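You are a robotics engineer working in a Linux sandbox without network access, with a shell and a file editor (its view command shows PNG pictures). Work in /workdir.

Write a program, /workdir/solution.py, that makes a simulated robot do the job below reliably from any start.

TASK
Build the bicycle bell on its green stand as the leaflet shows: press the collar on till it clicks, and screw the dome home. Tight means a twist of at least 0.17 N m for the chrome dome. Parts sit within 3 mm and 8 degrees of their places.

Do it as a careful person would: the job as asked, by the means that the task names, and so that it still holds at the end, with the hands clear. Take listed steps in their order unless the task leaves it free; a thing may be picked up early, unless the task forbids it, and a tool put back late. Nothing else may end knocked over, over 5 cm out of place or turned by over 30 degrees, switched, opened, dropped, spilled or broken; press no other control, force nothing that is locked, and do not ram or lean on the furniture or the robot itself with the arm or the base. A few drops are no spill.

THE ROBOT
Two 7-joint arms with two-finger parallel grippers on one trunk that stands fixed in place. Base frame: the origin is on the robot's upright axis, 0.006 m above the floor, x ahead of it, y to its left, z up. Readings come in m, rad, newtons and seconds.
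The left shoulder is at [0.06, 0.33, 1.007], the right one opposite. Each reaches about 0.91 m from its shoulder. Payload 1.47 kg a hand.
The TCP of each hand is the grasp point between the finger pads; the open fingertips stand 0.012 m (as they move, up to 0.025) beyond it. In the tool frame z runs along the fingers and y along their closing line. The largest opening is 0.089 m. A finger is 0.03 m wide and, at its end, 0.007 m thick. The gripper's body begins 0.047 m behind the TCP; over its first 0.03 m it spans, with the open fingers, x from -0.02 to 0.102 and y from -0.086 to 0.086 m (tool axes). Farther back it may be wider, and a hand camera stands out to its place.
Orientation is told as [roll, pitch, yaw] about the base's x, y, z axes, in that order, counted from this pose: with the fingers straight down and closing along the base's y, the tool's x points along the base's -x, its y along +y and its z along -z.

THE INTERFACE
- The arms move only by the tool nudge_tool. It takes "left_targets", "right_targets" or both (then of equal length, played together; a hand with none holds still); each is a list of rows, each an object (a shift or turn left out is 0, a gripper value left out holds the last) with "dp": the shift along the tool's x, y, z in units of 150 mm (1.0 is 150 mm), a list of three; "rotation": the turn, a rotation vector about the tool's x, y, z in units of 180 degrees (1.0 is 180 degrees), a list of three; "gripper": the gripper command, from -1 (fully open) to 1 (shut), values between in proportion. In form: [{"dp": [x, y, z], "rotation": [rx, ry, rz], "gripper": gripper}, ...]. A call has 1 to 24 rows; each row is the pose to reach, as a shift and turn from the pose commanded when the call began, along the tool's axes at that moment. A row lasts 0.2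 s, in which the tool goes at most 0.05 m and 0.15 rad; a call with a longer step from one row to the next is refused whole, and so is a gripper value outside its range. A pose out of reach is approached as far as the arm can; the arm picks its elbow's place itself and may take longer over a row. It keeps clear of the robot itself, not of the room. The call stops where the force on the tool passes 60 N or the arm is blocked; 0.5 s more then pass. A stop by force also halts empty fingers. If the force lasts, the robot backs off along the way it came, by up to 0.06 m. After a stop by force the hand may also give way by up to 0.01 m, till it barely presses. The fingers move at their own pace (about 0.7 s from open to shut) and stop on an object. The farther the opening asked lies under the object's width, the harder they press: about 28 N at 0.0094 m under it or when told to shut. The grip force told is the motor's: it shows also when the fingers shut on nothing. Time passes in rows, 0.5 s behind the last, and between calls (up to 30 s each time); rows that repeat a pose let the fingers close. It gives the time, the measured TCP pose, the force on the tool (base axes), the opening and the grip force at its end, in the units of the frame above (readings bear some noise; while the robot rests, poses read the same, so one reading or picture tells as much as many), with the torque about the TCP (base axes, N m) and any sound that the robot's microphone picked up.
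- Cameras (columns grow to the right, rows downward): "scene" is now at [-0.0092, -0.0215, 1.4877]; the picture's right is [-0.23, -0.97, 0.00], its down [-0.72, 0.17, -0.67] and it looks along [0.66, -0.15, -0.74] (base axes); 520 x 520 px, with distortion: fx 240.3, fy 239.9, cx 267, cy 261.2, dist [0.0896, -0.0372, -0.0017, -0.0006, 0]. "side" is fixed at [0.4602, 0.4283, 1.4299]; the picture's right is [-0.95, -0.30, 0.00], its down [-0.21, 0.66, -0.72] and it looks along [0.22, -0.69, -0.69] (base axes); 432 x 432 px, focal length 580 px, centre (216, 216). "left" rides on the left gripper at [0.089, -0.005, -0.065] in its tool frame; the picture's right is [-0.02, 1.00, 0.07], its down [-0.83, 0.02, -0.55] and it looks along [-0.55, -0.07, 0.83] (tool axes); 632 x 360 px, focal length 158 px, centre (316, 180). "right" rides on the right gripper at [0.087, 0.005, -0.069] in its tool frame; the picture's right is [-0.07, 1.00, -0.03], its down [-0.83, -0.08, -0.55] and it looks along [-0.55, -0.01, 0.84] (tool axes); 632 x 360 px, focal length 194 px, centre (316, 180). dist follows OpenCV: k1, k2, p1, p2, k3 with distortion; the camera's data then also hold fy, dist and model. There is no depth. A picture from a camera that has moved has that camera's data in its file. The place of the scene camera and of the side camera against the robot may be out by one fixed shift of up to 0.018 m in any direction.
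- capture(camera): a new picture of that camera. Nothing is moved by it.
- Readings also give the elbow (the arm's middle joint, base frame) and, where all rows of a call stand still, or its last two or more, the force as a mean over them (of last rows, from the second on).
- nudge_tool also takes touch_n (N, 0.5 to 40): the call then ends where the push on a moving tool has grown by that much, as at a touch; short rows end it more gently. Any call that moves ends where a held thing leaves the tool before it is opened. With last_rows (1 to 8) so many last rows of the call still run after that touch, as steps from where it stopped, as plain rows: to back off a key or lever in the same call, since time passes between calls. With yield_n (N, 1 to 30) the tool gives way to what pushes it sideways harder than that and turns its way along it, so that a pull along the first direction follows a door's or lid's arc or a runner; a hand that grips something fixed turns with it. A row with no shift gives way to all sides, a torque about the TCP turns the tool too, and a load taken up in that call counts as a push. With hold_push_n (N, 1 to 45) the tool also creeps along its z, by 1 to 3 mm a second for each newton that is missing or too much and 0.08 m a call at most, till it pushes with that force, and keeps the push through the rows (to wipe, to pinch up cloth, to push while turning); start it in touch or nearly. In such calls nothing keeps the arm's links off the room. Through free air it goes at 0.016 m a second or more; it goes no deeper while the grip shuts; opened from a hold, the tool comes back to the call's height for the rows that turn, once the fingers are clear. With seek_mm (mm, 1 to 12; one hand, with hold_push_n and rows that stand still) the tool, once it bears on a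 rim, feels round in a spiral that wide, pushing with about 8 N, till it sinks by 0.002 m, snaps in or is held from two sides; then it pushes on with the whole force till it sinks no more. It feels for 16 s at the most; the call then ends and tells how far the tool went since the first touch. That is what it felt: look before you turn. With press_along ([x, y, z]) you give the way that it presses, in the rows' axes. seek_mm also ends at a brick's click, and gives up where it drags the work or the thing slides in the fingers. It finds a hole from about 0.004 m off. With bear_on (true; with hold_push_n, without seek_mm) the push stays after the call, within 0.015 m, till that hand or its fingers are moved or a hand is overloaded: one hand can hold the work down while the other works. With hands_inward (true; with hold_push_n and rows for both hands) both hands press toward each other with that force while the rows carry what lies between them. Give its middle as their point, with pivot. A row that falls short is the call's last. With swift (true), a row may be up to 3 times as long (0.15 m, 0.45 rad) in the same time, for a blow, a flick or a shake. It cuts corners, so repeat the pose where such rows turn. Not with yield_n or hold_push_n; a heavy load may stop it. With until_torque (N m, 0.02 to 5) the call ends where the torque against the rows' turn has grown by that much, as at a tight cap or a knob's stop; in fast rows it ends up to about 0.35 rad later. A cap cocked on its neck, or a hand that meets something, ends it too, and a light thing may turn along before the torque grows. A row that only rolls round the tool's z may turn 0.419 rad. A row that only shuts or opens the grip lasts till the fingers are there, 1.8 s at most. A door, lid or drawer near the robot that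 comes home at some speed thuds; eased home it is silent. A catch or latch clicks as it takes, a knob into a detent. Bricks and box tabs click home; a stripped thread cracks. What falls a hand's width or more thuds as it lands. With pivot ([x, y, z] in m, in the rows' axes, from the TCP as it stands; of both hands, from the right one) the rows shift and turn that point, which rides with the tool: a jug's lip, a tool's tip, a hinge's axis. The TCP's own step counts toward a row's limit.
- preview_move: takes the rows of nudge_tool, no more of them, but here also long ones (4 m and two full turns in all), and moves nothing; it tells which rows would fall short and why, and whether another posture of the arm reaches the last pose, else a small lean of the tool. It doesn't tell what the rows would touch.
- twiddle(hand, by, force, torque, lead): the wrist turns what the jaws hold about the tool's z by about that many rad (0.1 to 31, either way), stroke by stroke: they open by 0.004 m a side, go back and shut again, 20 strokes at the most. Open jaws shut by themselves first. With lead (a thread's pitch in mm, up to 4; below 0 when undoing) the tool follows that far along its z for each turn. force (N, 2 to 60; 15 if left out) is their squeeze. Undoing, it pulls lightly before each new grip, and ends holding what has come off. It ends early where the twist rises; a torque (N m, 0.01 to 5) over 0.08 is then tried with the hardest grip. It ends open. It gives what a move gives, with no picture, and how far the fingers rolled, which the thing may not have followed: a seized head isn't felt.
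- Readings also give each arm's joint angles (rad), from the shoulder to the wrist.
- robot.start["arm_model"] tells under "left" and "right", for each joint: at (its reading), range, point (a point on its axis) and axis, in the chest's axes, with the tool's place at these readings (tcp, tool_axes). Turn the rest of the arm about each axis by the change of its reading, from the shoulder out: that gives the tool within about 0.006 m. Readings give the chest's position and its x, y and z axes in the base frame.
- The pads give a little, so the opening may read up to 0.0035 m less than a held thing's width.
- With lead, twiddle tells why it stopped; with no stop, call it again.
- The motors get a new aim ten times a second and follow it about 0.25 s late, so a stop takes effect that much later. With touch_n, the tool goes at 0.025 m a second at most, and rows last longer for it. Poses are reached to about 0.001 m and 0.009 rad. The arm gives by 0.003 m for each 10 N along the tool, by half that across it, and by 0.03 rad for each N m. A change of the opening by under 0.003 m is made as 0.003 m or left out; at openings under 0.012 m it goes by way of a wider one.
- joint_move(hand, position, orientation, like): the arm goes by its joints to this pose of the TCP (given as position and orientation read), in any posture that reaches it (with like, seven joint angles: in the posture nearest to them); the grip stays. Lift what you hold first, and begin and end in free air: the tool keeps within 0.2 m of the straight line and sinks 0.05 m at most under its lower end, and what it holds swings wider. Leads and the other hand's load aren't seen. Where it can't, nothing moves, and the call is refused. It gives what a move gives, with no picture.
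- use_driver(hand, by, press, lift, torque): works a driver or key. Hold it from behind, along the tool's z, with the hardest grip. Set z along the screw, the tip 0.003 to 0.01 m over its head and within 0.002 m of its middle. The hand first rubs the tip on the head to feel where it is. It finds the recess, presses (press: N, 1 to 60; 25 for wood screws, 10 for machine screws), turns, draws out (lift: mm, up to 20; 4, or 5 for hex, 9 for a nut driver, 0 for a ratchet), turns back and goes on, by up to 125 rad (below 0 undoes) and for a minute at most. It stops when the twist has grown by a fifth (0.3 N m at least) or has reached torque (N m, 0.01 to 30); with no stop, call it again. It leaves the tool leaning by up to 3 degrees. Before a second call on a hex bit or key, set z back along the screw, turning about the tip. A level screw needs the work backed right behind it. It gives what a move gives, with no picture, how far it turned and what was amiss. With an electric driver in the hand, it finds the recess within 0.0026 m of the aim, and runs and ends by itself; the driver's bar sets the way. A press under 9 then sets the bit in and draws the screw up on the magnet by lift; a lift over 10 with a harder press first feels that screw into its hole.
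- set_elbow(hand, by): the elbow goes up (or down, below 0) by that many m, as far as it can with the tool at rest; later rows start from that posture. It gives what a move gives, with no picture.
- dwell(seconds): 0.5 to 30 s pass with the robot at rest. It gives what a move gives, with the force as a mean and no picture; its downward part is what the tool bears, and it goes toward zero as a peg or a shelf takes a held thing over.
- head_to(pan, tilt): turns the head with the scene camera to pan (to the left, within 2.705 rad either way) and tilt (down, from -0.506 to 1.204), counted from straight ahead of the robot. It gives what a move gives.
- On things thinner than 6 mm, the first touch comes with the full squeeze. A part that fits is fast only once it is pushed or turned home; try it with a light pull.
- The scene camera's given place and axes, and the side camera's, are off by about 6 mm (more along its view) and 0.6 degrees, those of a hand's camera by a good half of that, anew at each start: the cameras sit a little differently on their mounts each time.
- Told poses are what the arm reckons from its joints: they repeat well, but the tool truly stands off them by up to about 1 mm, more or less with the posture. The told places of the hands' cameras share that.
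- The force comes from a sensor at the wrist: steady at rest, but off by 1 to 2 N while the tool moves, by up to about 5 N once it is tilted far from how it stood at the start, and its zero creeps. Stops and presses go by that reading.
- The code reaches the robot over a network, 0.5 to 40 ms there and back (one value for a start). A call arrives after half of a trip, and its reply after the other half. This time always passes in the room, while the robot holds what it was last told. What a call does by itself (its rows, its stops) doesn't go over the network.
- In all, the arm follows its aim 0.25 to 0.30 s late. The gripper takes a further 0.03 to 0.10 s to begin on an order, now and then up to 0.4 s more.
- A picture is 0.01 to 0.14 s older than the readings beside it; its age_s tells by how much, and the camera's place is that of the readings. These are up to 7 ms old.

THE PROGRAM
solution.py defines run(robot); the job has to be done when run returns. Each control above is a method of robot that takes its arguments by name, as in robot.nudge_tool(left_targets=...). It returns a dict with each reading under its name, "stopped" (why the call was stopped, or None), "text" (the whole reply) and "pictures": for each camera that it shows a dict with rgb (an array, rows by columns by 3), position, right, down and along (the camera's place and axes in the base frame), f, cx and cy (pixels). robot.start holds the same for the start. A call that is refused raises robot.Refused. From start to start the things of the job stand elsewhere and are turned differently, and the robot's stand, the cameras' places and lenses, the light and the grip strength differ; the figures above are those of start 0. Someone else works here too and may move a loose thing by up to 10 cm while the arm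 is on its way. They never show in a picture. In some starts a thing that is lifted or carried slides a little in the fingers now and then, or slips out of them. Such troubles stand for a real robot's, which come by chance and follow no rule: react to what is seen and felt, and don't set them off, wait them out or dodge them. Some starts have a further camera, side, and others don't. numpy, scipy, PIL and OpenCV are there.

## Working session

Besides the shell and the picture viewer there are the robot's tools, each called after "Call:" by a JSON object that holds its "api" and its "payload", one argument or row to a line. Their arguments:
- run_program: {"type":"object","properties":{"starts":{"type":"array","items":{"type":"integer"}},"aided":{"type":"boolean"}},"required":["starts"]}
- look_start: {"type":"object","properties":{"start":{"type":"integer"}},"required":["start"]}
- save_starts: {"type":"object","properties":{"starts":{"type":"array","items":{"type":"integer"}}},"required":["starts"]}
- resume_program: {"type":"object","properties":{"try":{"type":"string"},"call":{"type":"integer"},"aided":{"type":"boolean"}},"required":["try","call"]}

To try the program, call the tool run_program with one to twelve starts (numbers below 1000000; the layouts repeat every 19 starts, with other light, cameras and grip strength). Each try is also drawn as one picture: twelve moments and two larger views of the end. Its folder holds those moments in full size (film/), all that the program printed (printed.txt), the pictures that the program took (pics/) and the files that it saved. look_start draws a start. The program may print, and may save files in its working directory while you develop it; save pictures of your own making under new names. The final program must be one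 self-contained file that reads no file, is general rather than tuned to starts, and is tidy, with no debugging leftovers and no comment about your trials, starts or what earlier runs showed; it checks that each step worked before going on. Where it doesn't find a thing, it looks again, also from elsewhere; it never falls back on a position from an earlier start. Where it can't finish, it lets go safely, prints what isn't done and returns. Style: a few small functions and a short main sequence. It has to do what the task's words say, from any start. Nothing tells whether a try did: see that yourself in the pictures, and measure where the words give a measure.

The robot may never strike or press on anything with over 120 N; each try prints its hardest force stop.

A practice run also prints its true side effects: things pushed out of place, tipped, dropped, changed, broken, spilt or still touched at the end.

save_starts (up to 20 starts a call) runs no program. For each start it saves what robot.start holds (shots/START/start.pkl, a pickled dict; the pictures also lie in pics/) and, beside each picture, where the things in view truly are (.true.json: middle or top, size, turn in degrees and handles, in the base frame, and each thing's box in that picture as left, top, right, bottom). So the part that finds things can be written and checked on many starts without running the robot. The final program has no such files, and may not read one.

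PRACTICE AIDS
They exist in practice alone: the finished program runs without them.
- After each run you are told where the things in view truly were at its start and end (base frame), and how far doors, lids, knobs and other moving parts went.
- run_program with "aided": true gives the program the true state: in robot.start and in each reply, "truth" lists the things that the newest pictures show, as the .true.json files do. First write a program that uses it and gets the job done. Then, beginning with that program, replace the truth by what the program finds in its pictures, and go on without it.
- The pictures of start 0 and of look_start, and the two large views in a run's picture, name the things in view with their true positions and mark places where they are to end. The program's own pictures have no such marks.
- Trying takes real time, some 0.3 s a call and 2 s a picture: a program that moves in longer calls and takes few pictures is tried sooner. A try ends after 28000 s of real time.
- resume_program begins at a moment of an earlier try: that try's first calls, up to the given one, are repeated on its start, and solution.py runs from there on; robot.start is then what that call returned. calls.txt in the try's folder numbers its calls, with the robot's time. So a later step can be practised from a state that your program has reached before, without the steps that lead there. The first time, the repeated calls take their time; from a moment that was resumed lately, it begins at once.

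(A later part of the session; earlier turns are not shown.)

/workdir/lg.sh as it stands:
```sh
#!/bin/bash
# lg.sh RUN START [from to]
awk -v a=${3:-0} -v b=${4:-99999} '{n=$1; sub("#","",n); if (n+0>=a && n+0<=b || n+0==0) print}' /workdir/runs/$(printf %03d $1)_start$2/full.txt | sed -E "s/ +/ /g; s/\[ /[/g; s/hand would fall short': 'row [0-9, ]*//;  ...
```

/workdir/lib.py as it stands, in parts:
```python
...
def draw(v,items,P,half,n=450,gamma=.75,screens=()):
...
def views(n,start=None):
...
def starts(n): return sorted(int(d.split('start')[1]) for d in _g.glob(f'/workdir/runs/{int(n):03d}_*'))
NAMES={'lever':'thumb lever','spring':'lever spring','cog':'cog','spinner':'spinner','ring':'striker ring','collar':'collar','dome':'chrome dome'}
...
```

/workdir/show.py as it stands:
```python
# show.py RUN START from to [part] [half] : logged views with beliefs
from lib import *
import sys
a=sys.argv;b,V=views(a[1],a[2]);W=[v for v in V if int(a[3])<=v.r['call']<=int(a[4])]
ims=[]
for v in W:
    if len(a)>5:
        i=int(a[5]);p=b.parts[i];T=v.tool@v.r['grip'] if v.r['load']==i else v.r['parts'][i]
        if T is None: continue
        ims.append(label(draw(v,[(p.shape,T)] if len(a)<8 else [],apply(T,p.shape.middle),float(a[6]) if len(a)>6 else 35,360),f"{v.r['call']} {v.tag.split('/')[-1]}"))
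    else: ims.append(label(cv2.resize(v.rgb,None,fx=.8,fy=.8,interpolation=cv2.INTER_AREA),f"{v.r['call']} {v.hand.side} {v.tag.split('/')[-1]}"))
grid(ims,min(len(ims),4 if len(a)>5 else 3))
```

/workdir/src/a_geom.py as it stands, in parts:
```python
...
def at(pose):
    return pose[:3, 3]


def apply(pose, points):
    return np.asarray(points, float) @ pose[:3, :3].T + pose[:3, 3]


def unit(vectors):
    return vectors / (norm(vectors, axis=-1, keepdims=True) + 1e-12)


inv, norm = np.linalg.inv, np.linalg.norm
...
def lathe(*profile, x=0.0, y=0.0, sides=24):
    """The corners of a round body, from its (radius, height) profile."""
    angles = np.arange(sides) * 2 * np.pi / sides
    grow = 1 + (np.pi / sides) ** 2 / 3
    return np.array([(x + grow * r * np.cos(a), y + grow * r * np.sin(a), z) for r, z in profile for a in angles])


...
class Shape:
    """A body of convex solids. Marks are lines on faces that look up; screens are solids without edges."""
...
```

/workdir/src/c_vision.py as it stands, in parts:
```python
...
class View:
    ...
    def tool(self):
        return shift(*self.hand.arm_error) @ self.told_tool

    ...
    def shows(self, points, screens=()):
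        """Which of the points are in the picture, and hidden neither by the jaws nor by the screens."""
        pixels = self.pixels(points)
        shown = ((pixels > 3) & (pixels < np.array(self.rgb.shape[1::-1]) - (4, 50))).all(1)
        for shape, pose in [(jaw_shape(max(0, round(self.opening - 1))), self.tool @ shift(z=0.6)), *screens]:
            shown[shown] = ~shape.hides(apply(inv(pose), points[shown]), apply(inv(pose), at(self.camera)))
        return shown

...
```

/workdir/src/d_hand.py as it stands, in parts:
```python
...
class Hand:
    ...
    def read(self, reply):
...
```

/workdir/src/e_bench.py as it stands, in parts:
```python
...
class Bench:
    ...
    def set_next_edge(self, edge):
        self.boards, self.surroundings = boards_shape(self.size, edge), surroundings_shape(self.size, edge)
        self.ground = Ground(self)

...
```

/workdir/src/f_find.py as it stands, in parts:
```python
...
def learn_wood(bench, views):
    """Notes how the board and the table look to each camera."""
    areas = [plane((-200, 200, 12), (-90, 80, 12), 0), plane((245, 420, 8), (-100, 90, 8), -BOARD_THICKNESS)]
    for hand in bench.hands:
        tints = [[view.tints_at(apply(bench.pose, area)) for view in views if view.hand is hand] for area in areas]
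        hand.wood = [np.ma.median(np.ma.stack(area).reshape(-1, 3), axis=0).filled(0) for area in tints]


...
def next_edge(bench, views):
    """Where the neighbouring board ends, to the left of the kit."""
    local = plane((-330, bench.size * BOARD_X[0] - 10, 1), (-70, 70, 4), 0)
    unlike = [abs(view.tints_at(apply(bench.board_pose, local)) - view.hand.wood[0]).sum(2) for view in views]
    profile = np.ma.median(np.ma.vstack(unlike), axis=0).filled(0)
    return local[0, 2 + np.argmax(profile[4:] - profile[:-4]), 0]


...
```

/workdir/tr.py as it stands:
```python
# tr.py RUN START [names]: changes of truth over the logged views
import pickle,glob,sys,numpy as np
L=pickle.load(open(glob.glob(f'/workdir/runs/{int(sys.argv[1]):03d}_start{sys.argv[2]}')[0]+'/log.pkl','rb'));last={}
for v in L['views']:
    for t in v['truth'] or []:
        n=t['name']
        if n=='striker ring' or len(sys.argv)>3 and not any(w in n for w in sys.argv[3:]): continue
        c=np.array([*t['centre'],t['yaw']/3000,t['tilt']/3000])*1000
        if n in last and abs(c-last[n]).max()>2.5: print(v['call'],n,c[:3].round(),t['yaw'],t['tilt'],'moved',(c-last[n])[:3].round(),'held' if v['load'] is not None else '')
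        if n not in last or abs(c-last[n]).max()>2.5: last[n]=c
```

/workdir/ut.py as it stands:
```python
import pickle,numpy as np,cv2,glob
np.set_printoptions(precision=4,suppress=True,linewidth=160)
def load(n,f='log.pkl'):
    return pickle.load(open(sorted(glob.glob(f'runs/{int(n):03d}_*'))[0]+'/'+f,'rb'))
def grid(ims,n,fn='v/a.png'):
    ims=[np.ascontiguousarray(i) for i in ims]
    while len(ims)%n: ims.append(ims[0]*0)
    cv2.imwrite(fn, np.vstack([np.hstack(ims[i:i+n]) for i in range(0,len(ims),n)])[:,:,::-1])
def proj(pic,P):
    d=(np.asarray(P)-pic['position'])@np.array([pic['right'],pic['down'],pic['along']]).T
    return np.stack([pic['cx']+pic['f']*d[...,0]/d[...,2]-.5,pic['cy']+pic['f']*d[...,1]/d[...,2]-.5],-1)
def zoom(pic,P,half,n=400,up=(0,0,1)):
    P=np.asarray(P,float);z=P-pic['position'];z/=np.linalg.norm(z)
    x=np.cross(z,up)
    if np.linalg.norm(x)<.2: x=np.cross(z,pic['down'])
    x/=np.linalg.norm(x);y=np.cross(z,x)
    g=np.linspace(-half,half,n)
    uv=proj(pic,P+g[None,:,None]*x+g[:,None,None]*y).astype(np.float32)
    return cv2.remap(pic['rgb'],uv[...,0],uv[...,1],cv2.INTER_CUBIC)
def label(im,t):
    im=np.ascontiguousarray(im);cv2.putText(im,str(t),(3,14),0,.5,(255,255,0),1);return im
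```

View /workdir/v/b.png

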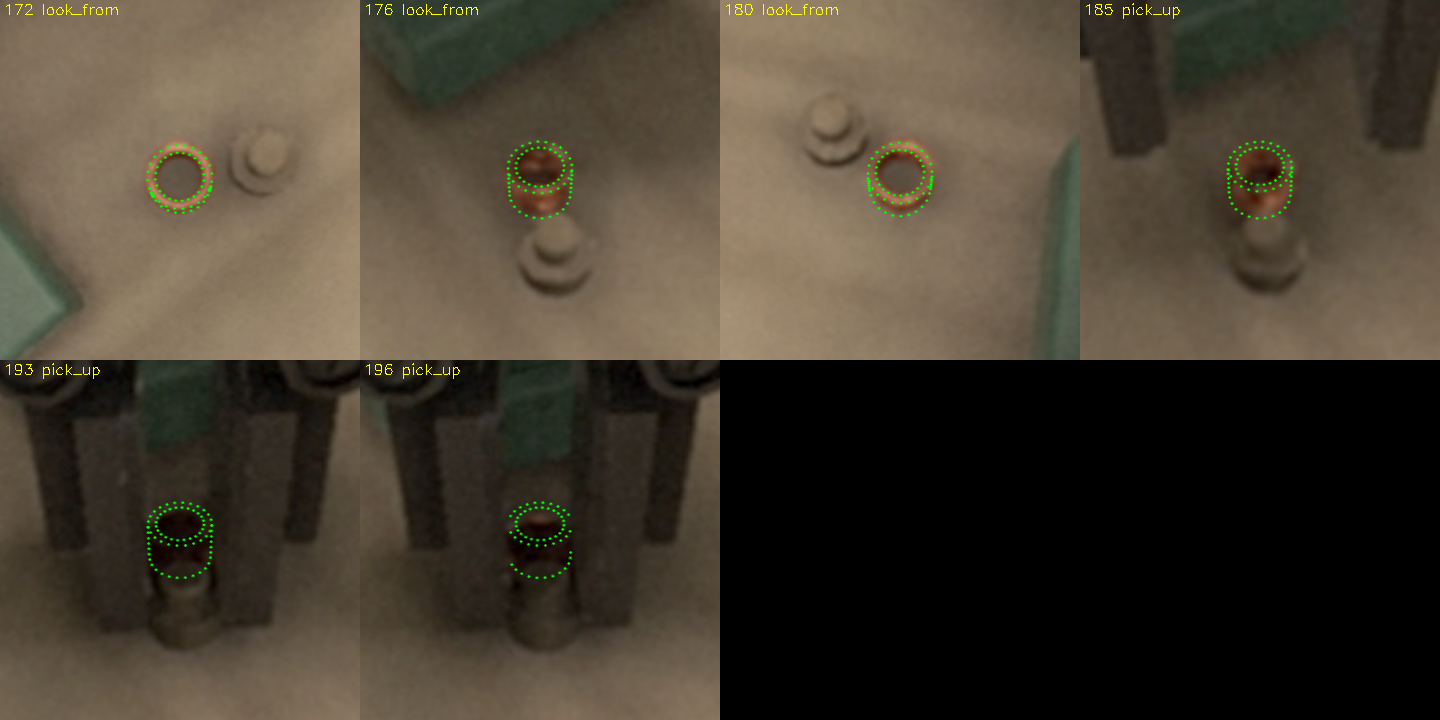

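```bash
cd /workdir && cat > sl.py <<'E'
# sl.py RUN : in-hand true offsets (tool axes) at each look while holding
from lib import *
import sys
for s in starts(sys.argv[1]):
    try: b,V=views(sys.argv[1],s)
    except Exception: continue
    txt=open(f'runs/{int(sys.argv[1]):03d}_start{s}/full.txt').read().splitlines()
    lost=[(int(l.split()[0][1:]),l.split('row')[1].split()[0],'thud' in l) for l in txt if 'left the tool' in l and '#' in l]
    ev=[(c,f'LOST row {r} {"thud" if t else ""}') for c,r,t in lost];last=None
    for v in V:
        i=v.r['load']
        if i is None or not v.r['truth']: last=None;continue
        p=b.parts[i];m=apply(v.tool@v.r['grip'],p.shape.middle)
        T=[t for t in v.r['truth'] if t['name']==NAMES[p.name]]
        if not T: continue
        t=min(T,key=lambda t:norm(1000*np.array(t['centre'])-m));d=apply(inv(v.tool),1000*np.array(t['centre']))
        if last is None: last=d;ev.append((v.r['call'],f'\n  {p.name}@{v.r["call"]}'))
        else: ev.append((v.r['call'],f"{(d-last).round(0).astype(int)}t{t['tilt']}" if norm(d-last)>1.5 else '.'))
    print('start',s,' '.join(e for c,e in sorted(ev)))
E
python3 sl.py 20; python3 sl.py 19; python3 sl.py 18;  for s in 4 8 10; do echo S$s; python3 tr.py 20 $s cog ring collar | tail -22; done
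```

```text
start 0 
  lever@106 . . . 
  spring@163 . . . 
  cog@219 . . . 
  spinner@275 . . . 
  ring@331 . . . 
  ring@381 . . . 
  collar@431 . . . 
  dome@513 . . .
start 2 
start 3 
  lever@103 . LOST row 13 thud 
  lever@155 . . . 
  spring@207 . . . 
  cog@262 . . . 
  spinner@315 . . 
  spinner@357 . . 
  spinner@399 . .
start 4 
  lever@135 . [0 2 0]t0 [ 1  2 -1]t0 
  spring@191 . . . 
  cog@245 . LOST row 4  
  cog@301 . . . 
  spinner@355 . . 
  spinner@395 . [-1  1 -3]t0 [ 0  1 -3]t0 
  ring@449 . LOST row 12  
  ring@540 LOST row 8  
  ring@594 . . . 
  ring@649 . . . 
  collar@701 . LOST row 19 thud
start 7 
  lever@102 . . 
  lever@139 . . . 
  spring@193 . LOST row 8 thud LOST row 24  
  spring@389 [ 0  0 30]t0 [-28 -62  15]t0 
  spring@454 [ 0  0 30]t0
start 8 
  lever@135 . . . 
  spring@190 . . . 
  cog@245 . . . 
  spinner@298 . LOST row 4  
  spinner@352 . . . 
  ring@410 . . . 
  ring@462 . . . 
  collar@516 . LOST row 7 thud 
  collar@568 . . . 
  collar@765 . .
start 9 
start 10 
  lever@105 . . . 
  spring@160 . . . 
  cog@212 . LOST row 16 
start 3 
  lever@134 . . 
  lever@171 . . . 
  spring@223 . . . 
  cog@286 . . 
  cog@323 . 
  cog@425 . . . 
  spinner@750 . .
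start 13 
  lever@103 . . . 
  spring@158 . . . 
  cog@209 . . . 
  spinner@281 . . 
  spinner@325 . . 
  spinner@365 . . 
  spinner@406 . . . 
  ring@467 . . . 
  ring@518 . . . 
  collar@570 . . . 
  dome@637 . . 
  dome@676 . . .
start 1 
  lever@105 [ 2 -1  4]t91 [3 0 5]t2 
  lever@200 . . 
  lever@240 . . 
  lever@280 . .
start 13 
S4
194 lever spring [730. 189. 788.] 99.0 0 moved [ 0.  0. 29.] held
198 lever spring [695.  89. 835.] 84.0 0 moved [ -35. -100.   47.] held
204 lever spring [695.  89. 823.] 84.0 0 moved [  0.   0. -12.] held
248 cog [652. 170. 788.] 166.0 0 moved [ 1. -1. 29.] held
256 cog [652. 170. 759.] 164.0 0 moved [  0.   0. -29.] 
304 cog [652. 170. 789.] 164.0 0 moved [ 0.  0. 30.] held
308 cog [718.  76. 837.] 159.0 0 moved [ 66. -94.  48.] held
315 cog [717.  77. 822.] 159.0 0 moved [ -1.   1. -15.] held
704 collar [766.   9. 788.] -77.0 0 moved [ 0.  0. 30.] held
712 collar [626. 320. 741.] 1.0 90 moved [-140.  311.  -47.] 
S8
193 lever spring [659. 217. 790.] -75.0 0 moved [-1.  0. 30.] held
197 lever spring [628. 119. 834.] -78.0 0 moved [-31. -98.  44.] held
203 lever spring [627. 119. 822.] -78.0 0 moved [ -1.   0. -12.] held
248 cog [584. 197. 790.] -98.0 0 moved [ 0.  0. 30.] held
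252 cog [651. 108. 835.] -98.0 0 moved [ 67. -89.  45.] held
259 cog [650. 108. 820.] -98.0 0 moved [ -1.   0. -15.] held
519 collar [700.  44. 789.] -76.0 0 moved [ 0.  1. 29.] held
527 collar [713.  61. 753.] -6.0 180 moved [ 13.  17. -36.] 
571 collar [713.  61. 782.] -6.0 180 moved [ 0.  0. 29.] held
575 collar [647. 122. 849.] 56.0 180 moved [-66.  61.  67.] held
581 collar [647. 122. 837.] 57.0 180 moved [  0.   0. -12.] held
584 collar [647. 122. 833.] 60.0 180 moved [ 0.  0. -4.] 
768 collar [645. 123. 862.] 63.0 180 moved [-2.  1. 29.] held
771 collar [588. 308. 769.] 128.0 174 moved [-57. 185. -93.] held
777 collar [586. 308. 753.] 129.0 180 moved [ -2.   0. -16.] 
S10
163 lever spring [695. -96. 796.] -93.0 0 moved [-1.  0. 30.] held
167 lever spring [ 619. -169.  841.] -96.0 1 moved [-76. -73.  45.] held
173 lever spring [ 619. -168.  829.] -95.0 0 moved [  0.   1. -12.] held
215 cog [618. -76. 795.] 32.0 0 moved [ 1.  0. 29.] held
224 cog [ 621. -185.  829.] 35.0 43 moved [   3. -109.   34.] 
```

```bash
cd /workdir && W=170 ./lg.sh 20 8 500 700 | grep -vE "stand|  (lever|spinner)|edge|^#[0-9]+ (lever|spinner)" | grep -v "^ #" | head -40; python3 show.py 20 8 494 512 6 12 x; cp v/a.png v/b.png;  python3 show.py 20 8 544 562 6 12 x; python3 -c "
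import cv2,numpy as np
a=cv2.imread('v/b.png');b=cv2.imread('v/a.png');cv2.imwrite('v/a.png',np.vstack([a[:360],b[:360]]))"
```

```text
TROUBLE the left hand did not get through (row 4: the held thing left the tool; the commanded pose is now the measured one)
#501 locate collar 0.52 [89.4 31.4 5.9] lean 0 | true d [0.7 0. 0.8] tilt 0
#502 plan collar left FIT w 12.33 26.33 lean 0.0 0.0 ends 0.0 at [-0. -0. 79.81] yaw 180.0 grip [0. 0. 28.6] room 2.67
#508 hover 0.47 [0.2 -0.33 -0. ]
#514 closed 12.4 12.33 [0.54 0.16 -0.52] [0.2 -0.4 0.9]
#517 lifted 12.4
TROUBLE the left hand did not get through (row 7: the held thing left the tool; the commanded pose is now the measured one)
#545 survey collar [0.57] [75.7 48.4 -0. ] lean 0 | true d [0.7 0.4 -0.2] tilt 180
#555 locate collar 0.61 [75.7 49.2 -0.1] lean 0 | true d [-0.1 0.2 -0.2] tilt 180
#556 plan collar left FIT w 12.33 26.33 lean 0.0 0.0 ends 0.0 at [-0. -0. 79.81] yaw -0.0 grip [0. 0. 28.6] room 2.81
#560 hover 0.59 [-0.72 -0.55 -0. ]
#566 closed 12.4 12.33 [0.29 0.47 -1.12] [-0.4 0.3 2.7]
#569 lifted 12.4
#575 in hand [-0.01 0.02 0.05 -0. 0.27 -0. ] 0.58
#575 held [0.1 0. 95.5] lean 0 | true d [0.6 0.5 0.3] tilt 180
#579 lowered 3.79 [0.27 -0.11 3.79] [0.8 -1.3 -0.3]
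#596 review collar [0.48 0.46 0.34 0.25 0.16] [-0.35 -0.08 0.33] 0.13 [0. 0.1 80.1] lean 1 | true d [0.6 0.4 -0.3] tilt 180
#604 touch 0.48 7.6 0.0
#613 pressed 45 False [-0.56 -0.62 -0.52]
#626 review collar [0.44 0.42 0.4 0.26 0.21] [-0.24 0.05 0.39] -0.19 [0.2 0.3 80.2] lean 0 | true d [0.3 -0.5 -0.4] tilt 180
#635 locate collar 0.44 [0.5 0.8 80.2] lean 5 | true d [0.1 -0.3 -0.4] tilt 180
#642 touch 0.28 7.2 0.0
#651 pressed 45 False [-1.22 -0.03 -0.22]
#664 review collar [0.46 0.44 0.28 0.25 0.2 ] [-0.08 0.07 0.05] 0.02 [-1.1 -1.2 79.9] lean 1 | true d [0.1 -0.4 -0.1] tilt 180
#673 locate collar 0.49 [-1.1 -1.3 79.6] lean 0 | true d [0.2 -0.4 0.2] tilt 180
#680 touch 0.18 7.2 0.0
#689 pressed 45 False [-0.82 -0.02 -0.22]
NOT DONE collarTraceback (most recent call last):
  File "<string>", line 3, in <module>
    a=cv2.imread('v/b.png');b=cv2.imread('v/a.png');cv2.imwrite('v/a.png',np.vstack([a[:360],b[:360]]))
                                                                          ~~~~~~~~~^^^^^^^^^^^^^^^^^^^
    return _nx.concatenate(arrs, 0, dtype=dtype, casting=casting)
           ~~~~~~~~~~~~~~~^^^^^^^^^^^^^^^^^^^^^^^^^^^^^^^^^^^^^^^
ValueError: all the input array dimensions except for the concatenation axis must match exactly, but along dimension 1, the array at index 0 has size 1080 and the array at index 1 has size 1440
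```

View /workdir/v/a.png

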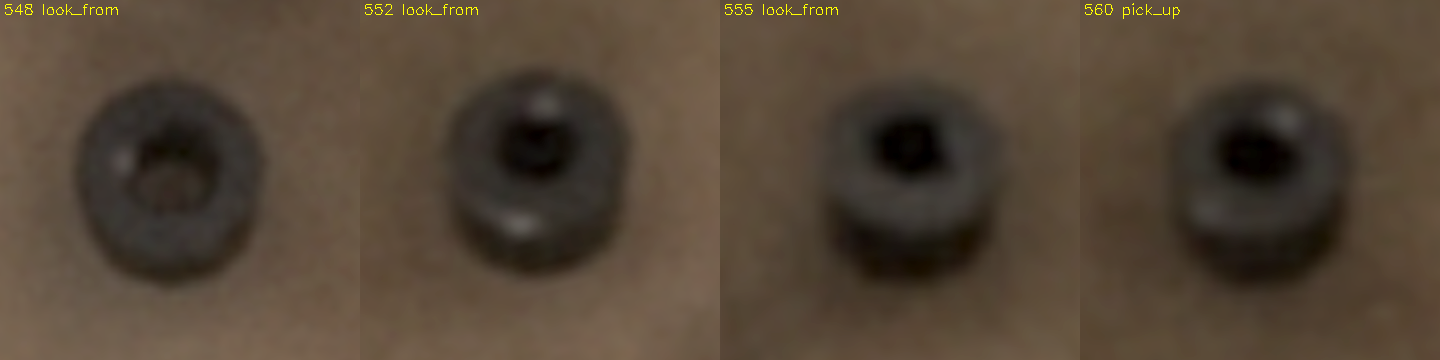

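```bash
cd /workdir && cat > t9.py <<'E'
from lib import *
ims=[]
for s,lo,hi in ((8,490,509),(8,544,562),(4,678,695),(0,405,425),(8,584,598),(0,445,465)):
    b,V=views(20,s);p=b.parts[6];W=[v for v in V if lo<=v.r['call']<=hi and v.r['parts'][6] is not None][-4:]
    for v in W: ims.append(label(draw(v,[],apply(W[-1].r['parts'][6],p.shape.middle),10,300,gamma=.55),f"{s} {v.r['call']}"))
    ims+=[ims[-1]*0]*(4-len(W))
grid([cv2.resize(i,(190,190),interpolation=cv2.INTER_AREA) for i in ims],8)
E
python3 t9.py; python3 - <<'E'
import pickle
L=pickle.load(open('/workdir/runs/020_start8/log.pkl','rb'))
for k in ('collar','striker ring','lever spring','cog','spinner','chrome dome'): print(L['truth'][k][0])
E
```

```text
{'name': 'collar', 'centre': [0.586, 0.308, 0.753], 'size': [0.013, 0.012, 0.008], 'yaw': 129.0, 'tilt': 180, 'foot_top_z': [0.75, 0.757]}
{'name': 'striker ring', 'centre': [0.652, 0.105, 0.831], 'size': [0.014, 0.014, 0.004], 'yaw': -94.0, 'tilt': 0, 'foot_top_z': [0.829, 0.833]}
{'name': 'lever spring', 'centre': [0.626, 0.119, 0.821], 'size': [0.012, 0.012, 0.008], 'yaw': -78.0, 'tilt': 0, 'foot_top_z': [0.817, 0.825]}
{'name': 'cog', 'centre': [0.649, 0.108, 0.82], 'size': [0.019, 0.019, 0.01], 'yaw': -98.0, 'tilt': 0, 'foot_top_z': [0.814, 0.825]}
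{'name': 'spinner', 'centre': [0.645, 0.122, 0.825], 'size': [0.046, 0.013, 0.021], 'yaw': 108.0, 'tilt': 0, 'foot_top_z': [0.814, 0.836]}
{'name': 'chrome dome', 'centre': [0.71, -0.134, 0.749], 'size': [0.061, 0.061, 0.023], 'yaw': -88.0, 'tilt': 0, 'foot_top_z': [0.737, 0.76]}
```

View /workdir/v/a.png

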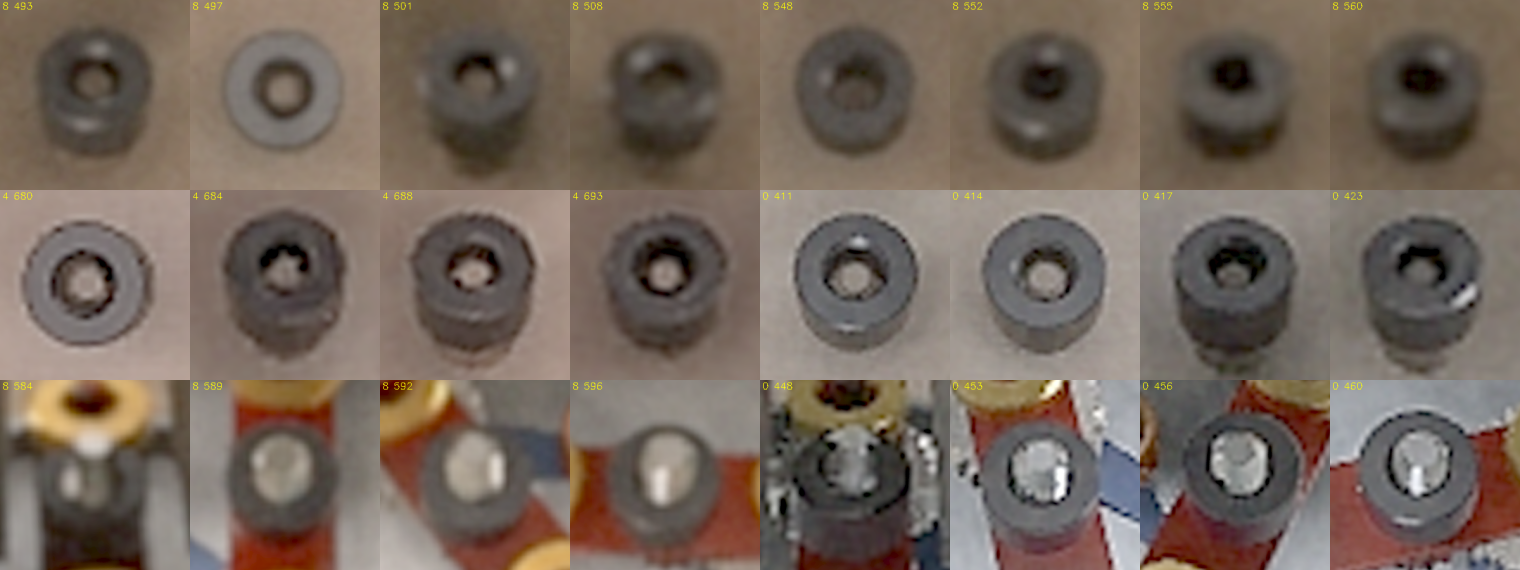

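```bash
cd /workdir && grep -c preview runs/020_*/full.txt; W=230 ./lg.sh 20 3 290 480 | grep -vE "hover|lifted|closed|touch" | head -40; python3 show.py 20 2 80 100 0 40
```

```text
runs/020_start0/full.txt:0
runs/020_start10/full.txt:0
runs/020_start2/full.txt:0
runs/020_start3/full.txt:0
runs/020_start4/full.txt:0
runs/020_start7/full.txt:0
runs/020_start8/full.txt:0
runs/020_start9/full.txt:0
TROUBLE the left hand did not get through (row 13: the held thing left the tool; the commanded pose is now the measured one)
#290 stand 0.62 [0.01 -0.13] -0.45
#290 lever [0.36 -0.02 0.7 ] 1.16
#290 review cog [0.35 0.32 0.3 0.16 0.16] [0.34 0.19 -0.05] -0.31 [14. 0.4 62.6] lean 0 | true d [0.5 -0.3 -0.1] tilt 0
#300 locate spinner 0.57 [-44. -122.6 -5.5] lean 89 | true d [0.5 0. 0. ] tilt 90
#302 plan spinner right interim w 46.02 60.02 lean 0.74 3.0 ends 86.47 at [-15.12 -92.5 5.26] yaw -119.95 grip [3.89 0. 20.5 ] room 3.05
#324 set down 1.77 [0.5 0. 2.6]
#341 locate spinner 0.58 [-15.4 -92.2 6.3] lean 89 | true d [0.2 0. 0. ] tilt 90
#344 plan spinner right interim w 46.02 60.02 lean 1.16 3.0 ends 85.67 at [-15.12 -92.49 5.09] yaw -119.95 grip [9.89 0. 20.69] room 3.45
#366 set down 0.84 [-0.3 0.6 1.7]
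#383 locate spinner 0.59 [-15.8 -92.2 6.7] lean 90 | true d [0.3 -0.3 -0.2] tilt 90
#386 plan spinner right interim w 46.02 60.02 lean 1.02 6.0 ends 83.7 at [-15.1 -92.47 4.75] yaw -119.95 grip [12.89 0. 20.45] room 0.86
#408 set down 0.27 [-0.7 0.6 0.6]
#425 locate spinner 0.02 none
#449 edge -275.0
#449 survey spinner [0.51] [-91.2 -68.2 5.9] lean 89 | true d [0.2 -0.2 0.6] tilt 90
 #459 nudge_tool {'left hand out of reach, approached as far as the arm can': 'row 3 (row 3: joint 3, 7 at its end ; short by 0.022 m and 0.017 rad)'}
TROUBLE the left hand did not get through (out of reach)
 #463 nudge_tool {'left hand out of reach, approached as far as the arm can': 'row 2 (row 2: joint 3, 7 at its end ; short by 0.014 m and 0.017 rad)'}
TROUBLE the left hand did not get through (out of reach)
 #467 nudge_tool {'left hand out of reach, approached as far as the arm can': 'row 2 (row 2: joint 3, 7 at its end ; short by 0.03 m and 0.017 rad)'}
TROUBLE the left hand did not get through (out of reach)
NOT DONE spinner
```

View /workdir/v/a.png

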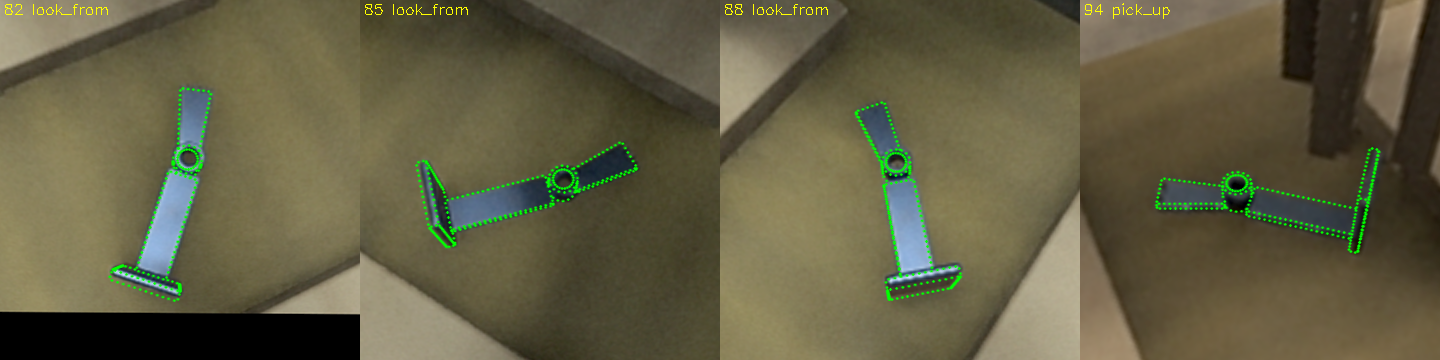

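```bash
cd /workdir && grep -h "locate lever" runs/020_*/full.txt | cut -c1-100 | awk 'NR%2'; grep -E "edge|kit" runs/020_start2/full.txt | head -3 | cut -c1-100; cat > t9.py <<'E'
from lib import *
b,V=views(20,2);S=[v for v in V if 'survey' in v.tag];learn_wood(b,V[:18]);e=next_edge(b,S[-2:]);b.set_next_edge(e)
W=[v for v in V if 72<=v.r['call']<=94]
T=W[-1].r['parts'][0]
grid([label(draw(v,[(b.boards,b.board_pose)],at(T),70,500),str(v.r['call'])) for v in W][-6:],3)
E
python3 t9.py
```

```text
#91 locate lever 0.74 [ -99.5 -114.3   -0.1] lean 0 | true d [ 2.2 -2.2 -0.5] tilt 0
#88 locate lever 0.75 [-237.9  -68.9  -11.1] lean 0 | true d [3.  0.8 0.1] tilt 0
#135 locate lever 0.71 [-238.   -68.8  -11.1] lean 0 | true d [2.9 0.7 0.1] tilt 0
#181 locate lever 0.75 [-238.2  -68.4  -11.1] lean 0 | true d [2.5 1.5 0.1] tilt 0
#89 locate lever 0.64 [-194.    60.4    0. ] lean 0 | true d [2.3 2.5 0.2] tilt 0
#90 locate lever 0.06 none
#88 locate lever 0.61 [-151.7   48.8   -0.1] lean 0 | true d [ 1.7  2.3 -0. ] tilt 0
#89 locate lever 0.16 none
#60 kit 0.64 [ 637.94 -200.6   760.44] [-0.71 -0.08  0.42] 0.91 14 [ 2.61 -0.98 -3.47  0.   -0.03  0
#78 edge -279.0
```

View /workdir/v/a.png

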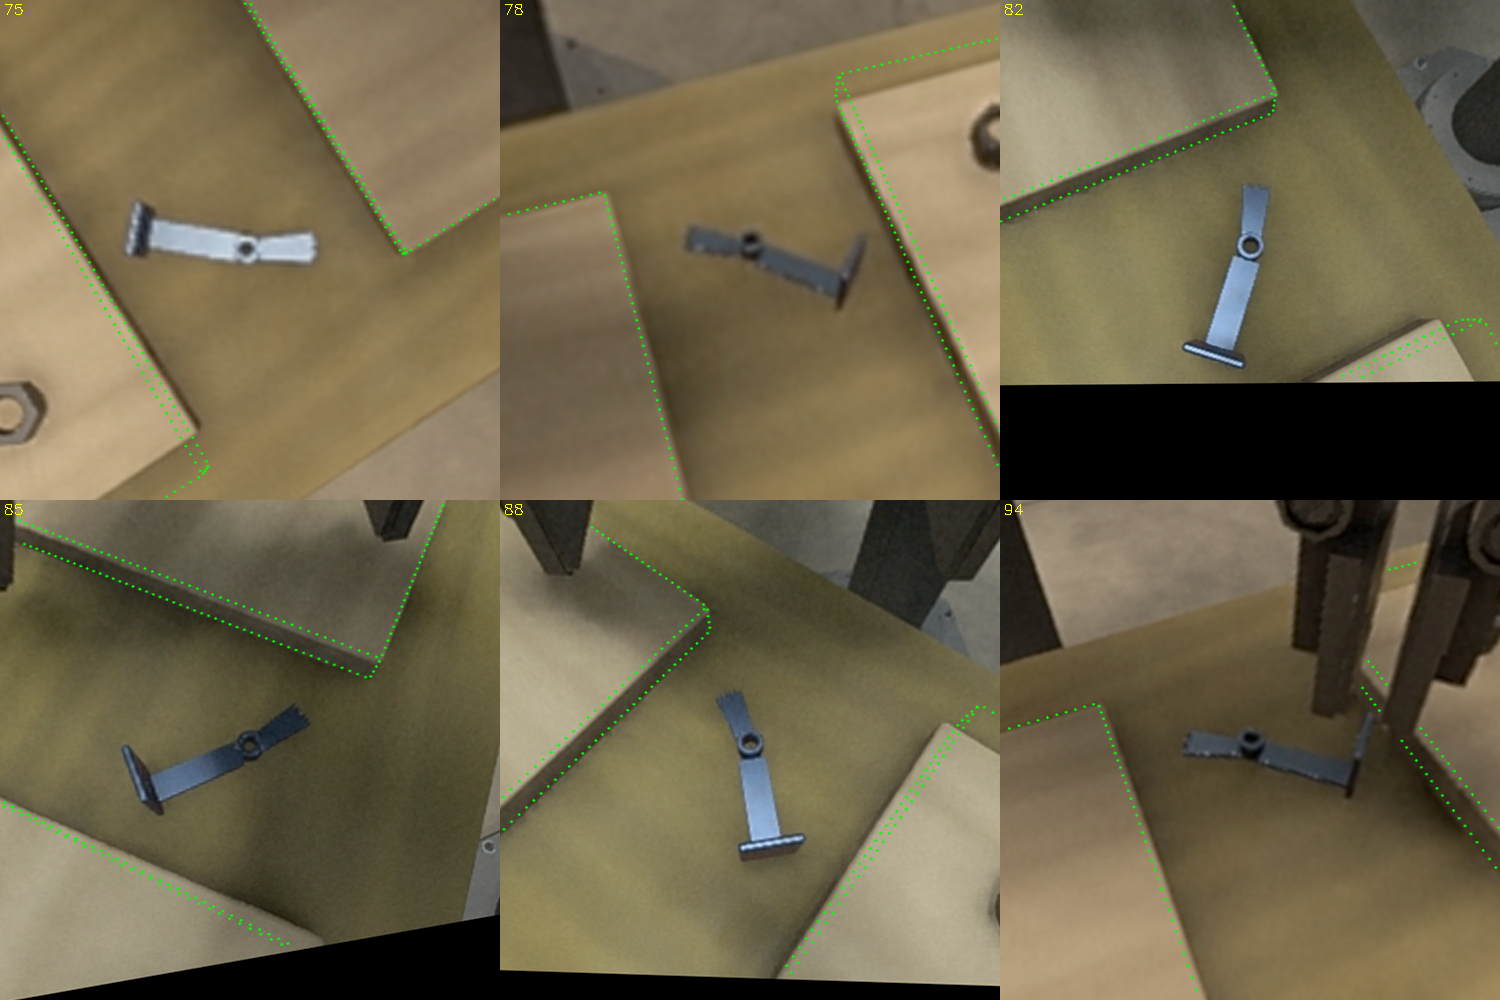

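```bash
cd /workdir && python3 tr.py 20 4 spinner; python3 tr.py 20 8 spinner; python3 tr.py 20 3 lever | head; cat > t9.py <<'E'
from lib import *
ims=[]
for s,i,lo,hi,half in ((4,3,395,409,35),(4,6,730,742,25),(10,2,240,300,30)):
    b,V=views(20,s);p=b.parts[i];W=[v for v in V if lo<=v.r['call']<=hi and v.r['parts'][i] is not None][-4:]
    for v in W:
        T=v.tool@v.r['grip'] if v.r['load']==i else V[-1].r['parts'][i]
        ims.append(label(draw(v,[(p.shape,T)],apply(T,p.shape.middle),half,360),f"{s} {v.r['call']}"))
    ims+=[ims[-1]*0]*(4-len(W))
grid(ims,4)
E
python3 t9.py;  W=170 ./lg.sh 20 10 215 300 | tail -16;  W=170 ./lg.sh 20 4 705 760 | grep -v TROUBLE
```

```text
358 spinner [636.  75. 789.] 175.0 0 moved [ 0.  1. 30.] held
361 spinner [659. 286. 774.] 177.0 0 moved [ 23. 211. -15.] held
367 spinner [659. 287. 759.] 178.0 0 moved [  0.   1. -15.] 
398 spinner [659. 287. 789.] 178.0 0 moved [ 0.  0. 30.] held
402 spinner [714.  92. 862.] 103.0 0 moved [  55. -195.   73.] held
411 spinner [715.  91. 841.] 103.0 0 moved [  1.  -1. -21.] held
414 spinner [714.  91. 825.] 104.0 0 moved [ -1.   0. -16.] 
301 spinner [635. 251. 790.] 67.0 0 moved [ 0. -1. 30.] held
309 spinner [636. 250. 760.] 67.0 0 moved [  1.  -1. -30.] 
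355 spinner [636. 250. 790.] 66.0 0 moved [ 0.  0. 30.] held
359 spinner [647. 121. 857.] 105.0 0 moved [  11. -129.   67.] held
369 spinner [647. 121. 825.] 104.0 1 moved [  0.   0. -32.] held
106 thumb lever [700. 335. 789.] -153.0 0 moved [ 0.  0. 30.] held
114 thumb lever [660. 323. 759.] -155.0 0 moved [-40. -12. -30.] 
158 thumb lever [660. 323. 790.] -154.0 0 moved [ 0.  0. 31.] held
162 thumb lever [652. 129. 837.] -78.0 1 moved [  -8. -194.   47.] held
169 thumb lever [652. 129. 822.] -78.0 0 moved [  0.   0. -15.] held
210 lever spring [692. 216. 788.] -78.0 0 moved [-1.  0. 29.] held
214 lever spring [657. 122. 830.] -81.0 1 moved [-35. -94.  42.] held
220 lever spring [657. 123. 819.] -81.0 0 moved [  0.   1. -11.] held
 #216 nudge_tool row 16: the held thing left the tool; the commanded pose is now th {}
TROUBLE the right hand did not get through (row 16: the held thing left the tool; the commanded pose is now the measured one)
#241 edge -264.0
#241 survey cog [0.36 0.26 0.24 0.22] [-187.9 120.4 -0.5] lean 114 | true d [-173.5 -163.7 76.7] tilt 43
#254 locate cog 0.23 none
#274 edge -263.0
#274 survey cog [0.36 0.35 0.09 0.18] [198.1 117.9 0.7] lean 137 | true d [-77.4 210. 77.2] tilt 43
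#286 locate cog 0.32 [199. 119.4 0.4] lean 132 | true d [-78.3 211.3 77.2] tilt 43
TROUBLE the cog cannot be taken where it lies
#300 locate cog 0.32 [199.2 119.4 0.3] lean 132 | true d [-78.3 211.4 77.3] tilt 43
TROUBLE the cog cannot be taken where it lies
TROUBLE the cog cannot be taken where it lies
TROUBLE the cog cannot be taken where it lies
TROUBLE the cog cannot be taken where it lies
NOT DONE cog
 #705 nudge_tool row 19: the held thing left the tool; the commanded pose is now the {'heard': 'thud'}
#732 edge -282.0
#732 survey collar [0.43 0.3 0.14] [-318.5 -73.8 -0. ] lean 0 | true d [54.1 -64.8 -10.4] tilt 90
#743 locate collar 0.38 [-317.5 -72.6 -0. ] lean 0 | true d [52.7 -64.2 -10.4] tilt 90
#758 locate collar 0.31 [-320.6 -74.3 -0. ] lean 0 | true d [55. -66.8 -10.4] tilt 90
NOT DONE collar
```

View /workdir/v/a.png

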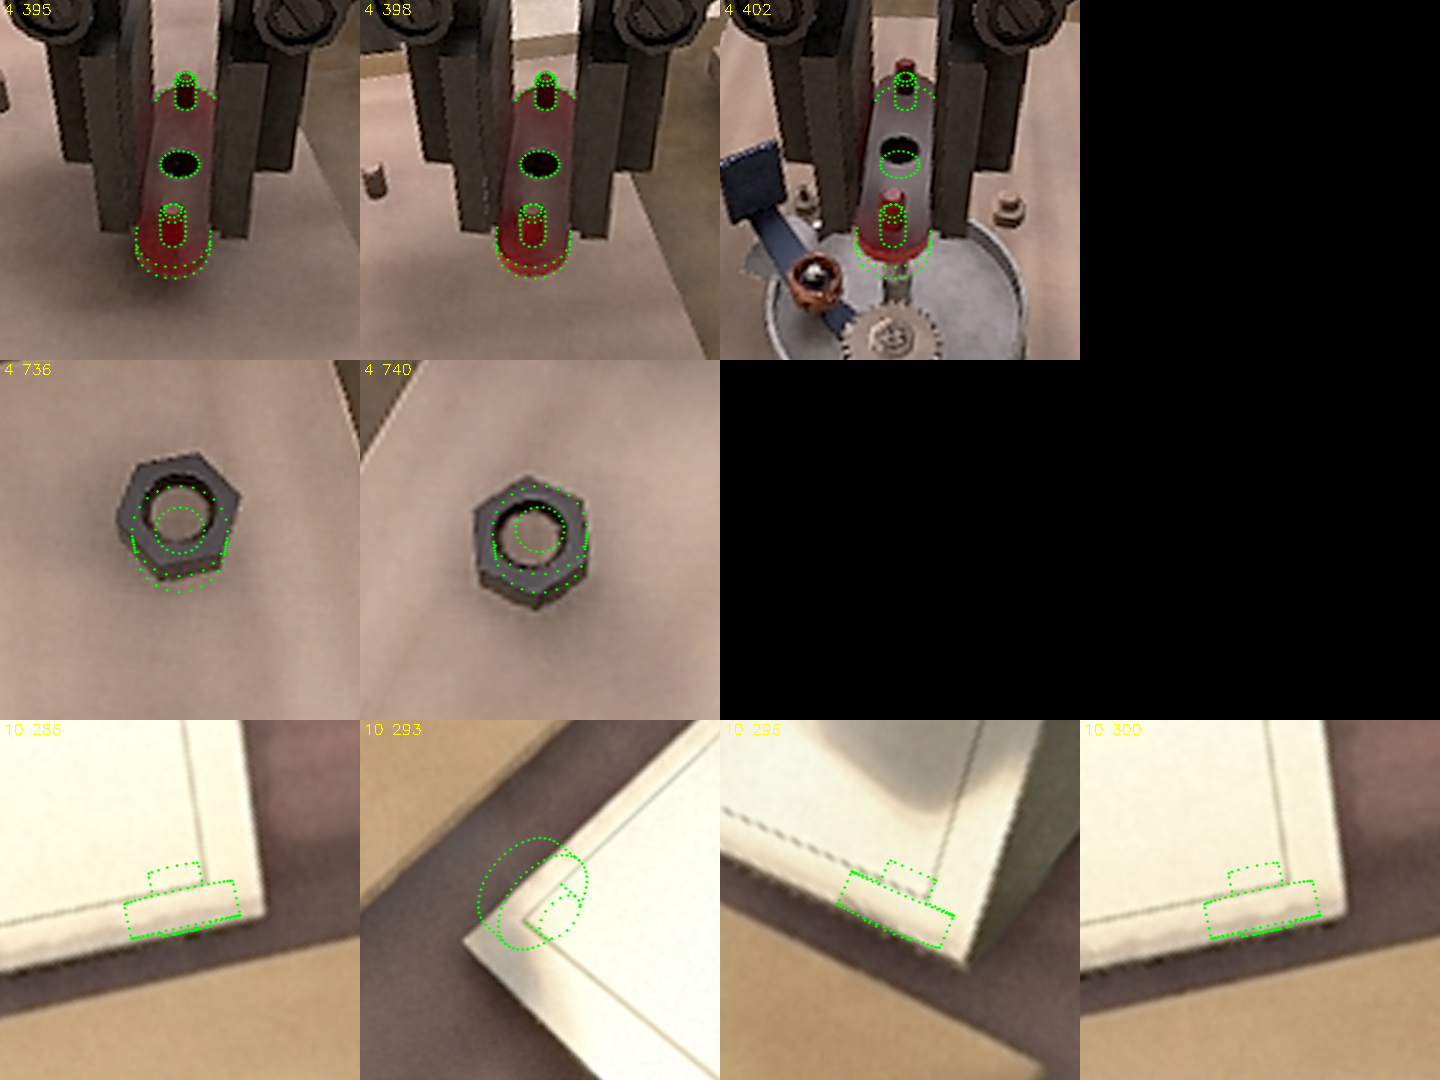

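```bash
cd /workdir && cat > t9.py <<'E'
from lib import *
ims=[]
b,V=views(20,10);W=[v for v in V if 220<=v.r['call']<=275]
P=np.array([621,-185,829.])
for v in W:
    if v.shows(P[None])[0] and norm(at(v.camera)-P)<260: ims.append(label(draw(v,[],P,35,360),f"{v.r['call']}"))
grid(ims[:8],4)
E
python3 t9.py; for s in 0 3 4 8 10; do python3 tr.py 20 $s | grep -v held | awk -F'moved' '{split($2,a,/[^-0-9]+/); if (a[2]*a[2]+a[3]*a[3]>400) print}'; done; grep -h "locate" runs/0{18,19,20}*/full.txt | grep "true d \[ *-*[0-3]\.[0-9 ]* *-*[0-3]\." | awk '{q[$3]=q[$3]" "$4} END{for(k in q) print k,q[k]}'
```

```text
114 thumb lever [660. 323. 759.] -155.0 0 moved [-40. -12. -30.] 
417 spinner [600. 197. 755.] 72.0 90 moved [ 8. 79.  0.] 
82 thumb lever [674. 247. 759.] 102.0 0 moved [-26. -65.   0.] 
712 collar [626. 320. 741.] 1.0 90 moved [-140.  311.  -47.] 
82 thumb lever [556. 205. 761.] -129.0 0 moved [ 1. 58.  0.] 
527 collar [713.  61. 753.] -6.0 180 moved [ 13.  17. -36.] 
224 cog [ 621. -185.  829.] 35.0 43 moved [   3. -109.   34.] 
spinner  0.68 0.56 0.66 0.51 0.61 0.55 0.54 0.55 0.55 0.57 0.65 0.57 0.58 0.59 0.6 0.79 0.59 0.6
ring  0.53 0.53 0.67 0.62 0.65 0.51 0.5 0.57 0.58 0.52
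cog  0.33 0.46 0.5 0.53 0.49 0.46 0.47 0.49 0.5 0.44
dome  0.31 0.31 0.46
spring  0.56 0.52 0.46 0.51 0.52 0.51 0.64 0.56
lever  0.63 0.73 0.77 0.71 0.72 0.76 0.77 0.74 0.77 0.76 0.74 0.65 0.6 0.74 0.78 0.75 0.75 0.71 0.75 0.75 0.72 0.64 0.65 0.72 0.61 0.56 0.74
collar  0.72 0.71 0.69 0.52 0.61 0.44 0.49 0.49 0.46
```

View /workdir/v/a.png

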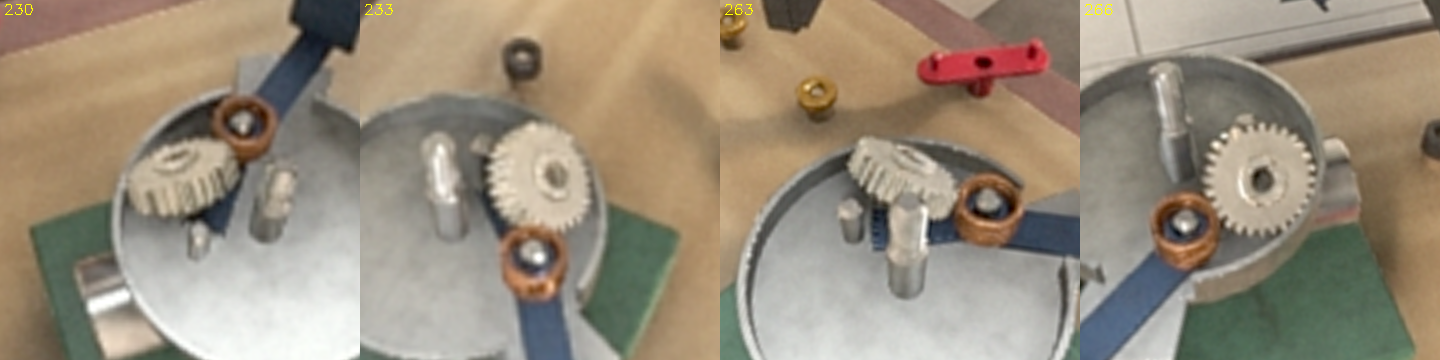

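```bash
cd /workdir; grep -rh -i "sank\|since the first\|two sides\|seek" runs/0{09,10,11,12,13,14}*/printed.txt | cut -c1-330 | head -5; cat > t9.py <<'E'
from lib import *
b,V=views(20,4);ims=[]
for P in [(-159,-51),(-154,30),(-86,35.7),(-86,-40.5),(86,30),(86,-46)]:
    Q=apply(b.board_pose,(P[0]*b.size,P[1]*b.size,4))
    W=sorted([v for v in V if v.r['call']>705 and v.shows(Q[None],[(b.stand,b.pose)])[0]] if P[0]>-100 else [v for v in V if v.shows(Q[None],[(b.stand,b.pose)])[0]],key=lambda v:norm(at(v.camera)-Q)+100*abs(unit(at(v.camera)-Q)[2]-.7))
    ims.append(label(draw(W[0],[(Shape([lathe((5,0),(5,6),x=P[0],y=P[1])],size=b.size),b.board_pose)],Q,40 if P[0]<-100 else 15,360),str(P)))
grid(ims,3)
E
python3 t9.py
```

```text
   #8 nudge_tool stopped in row 3 (right hand): it sank and bears again, or is held from two sides; the com {'the right tool went since the first touch': [-0.0018, -0.0004, 0.0007]}
#8 seek [-1.72 -0.4   1.58] [ 0.6  -1.11  0.58] [ 4.   0.  -0.7] [-0.05 -0.03 -0.01] 11.5
```

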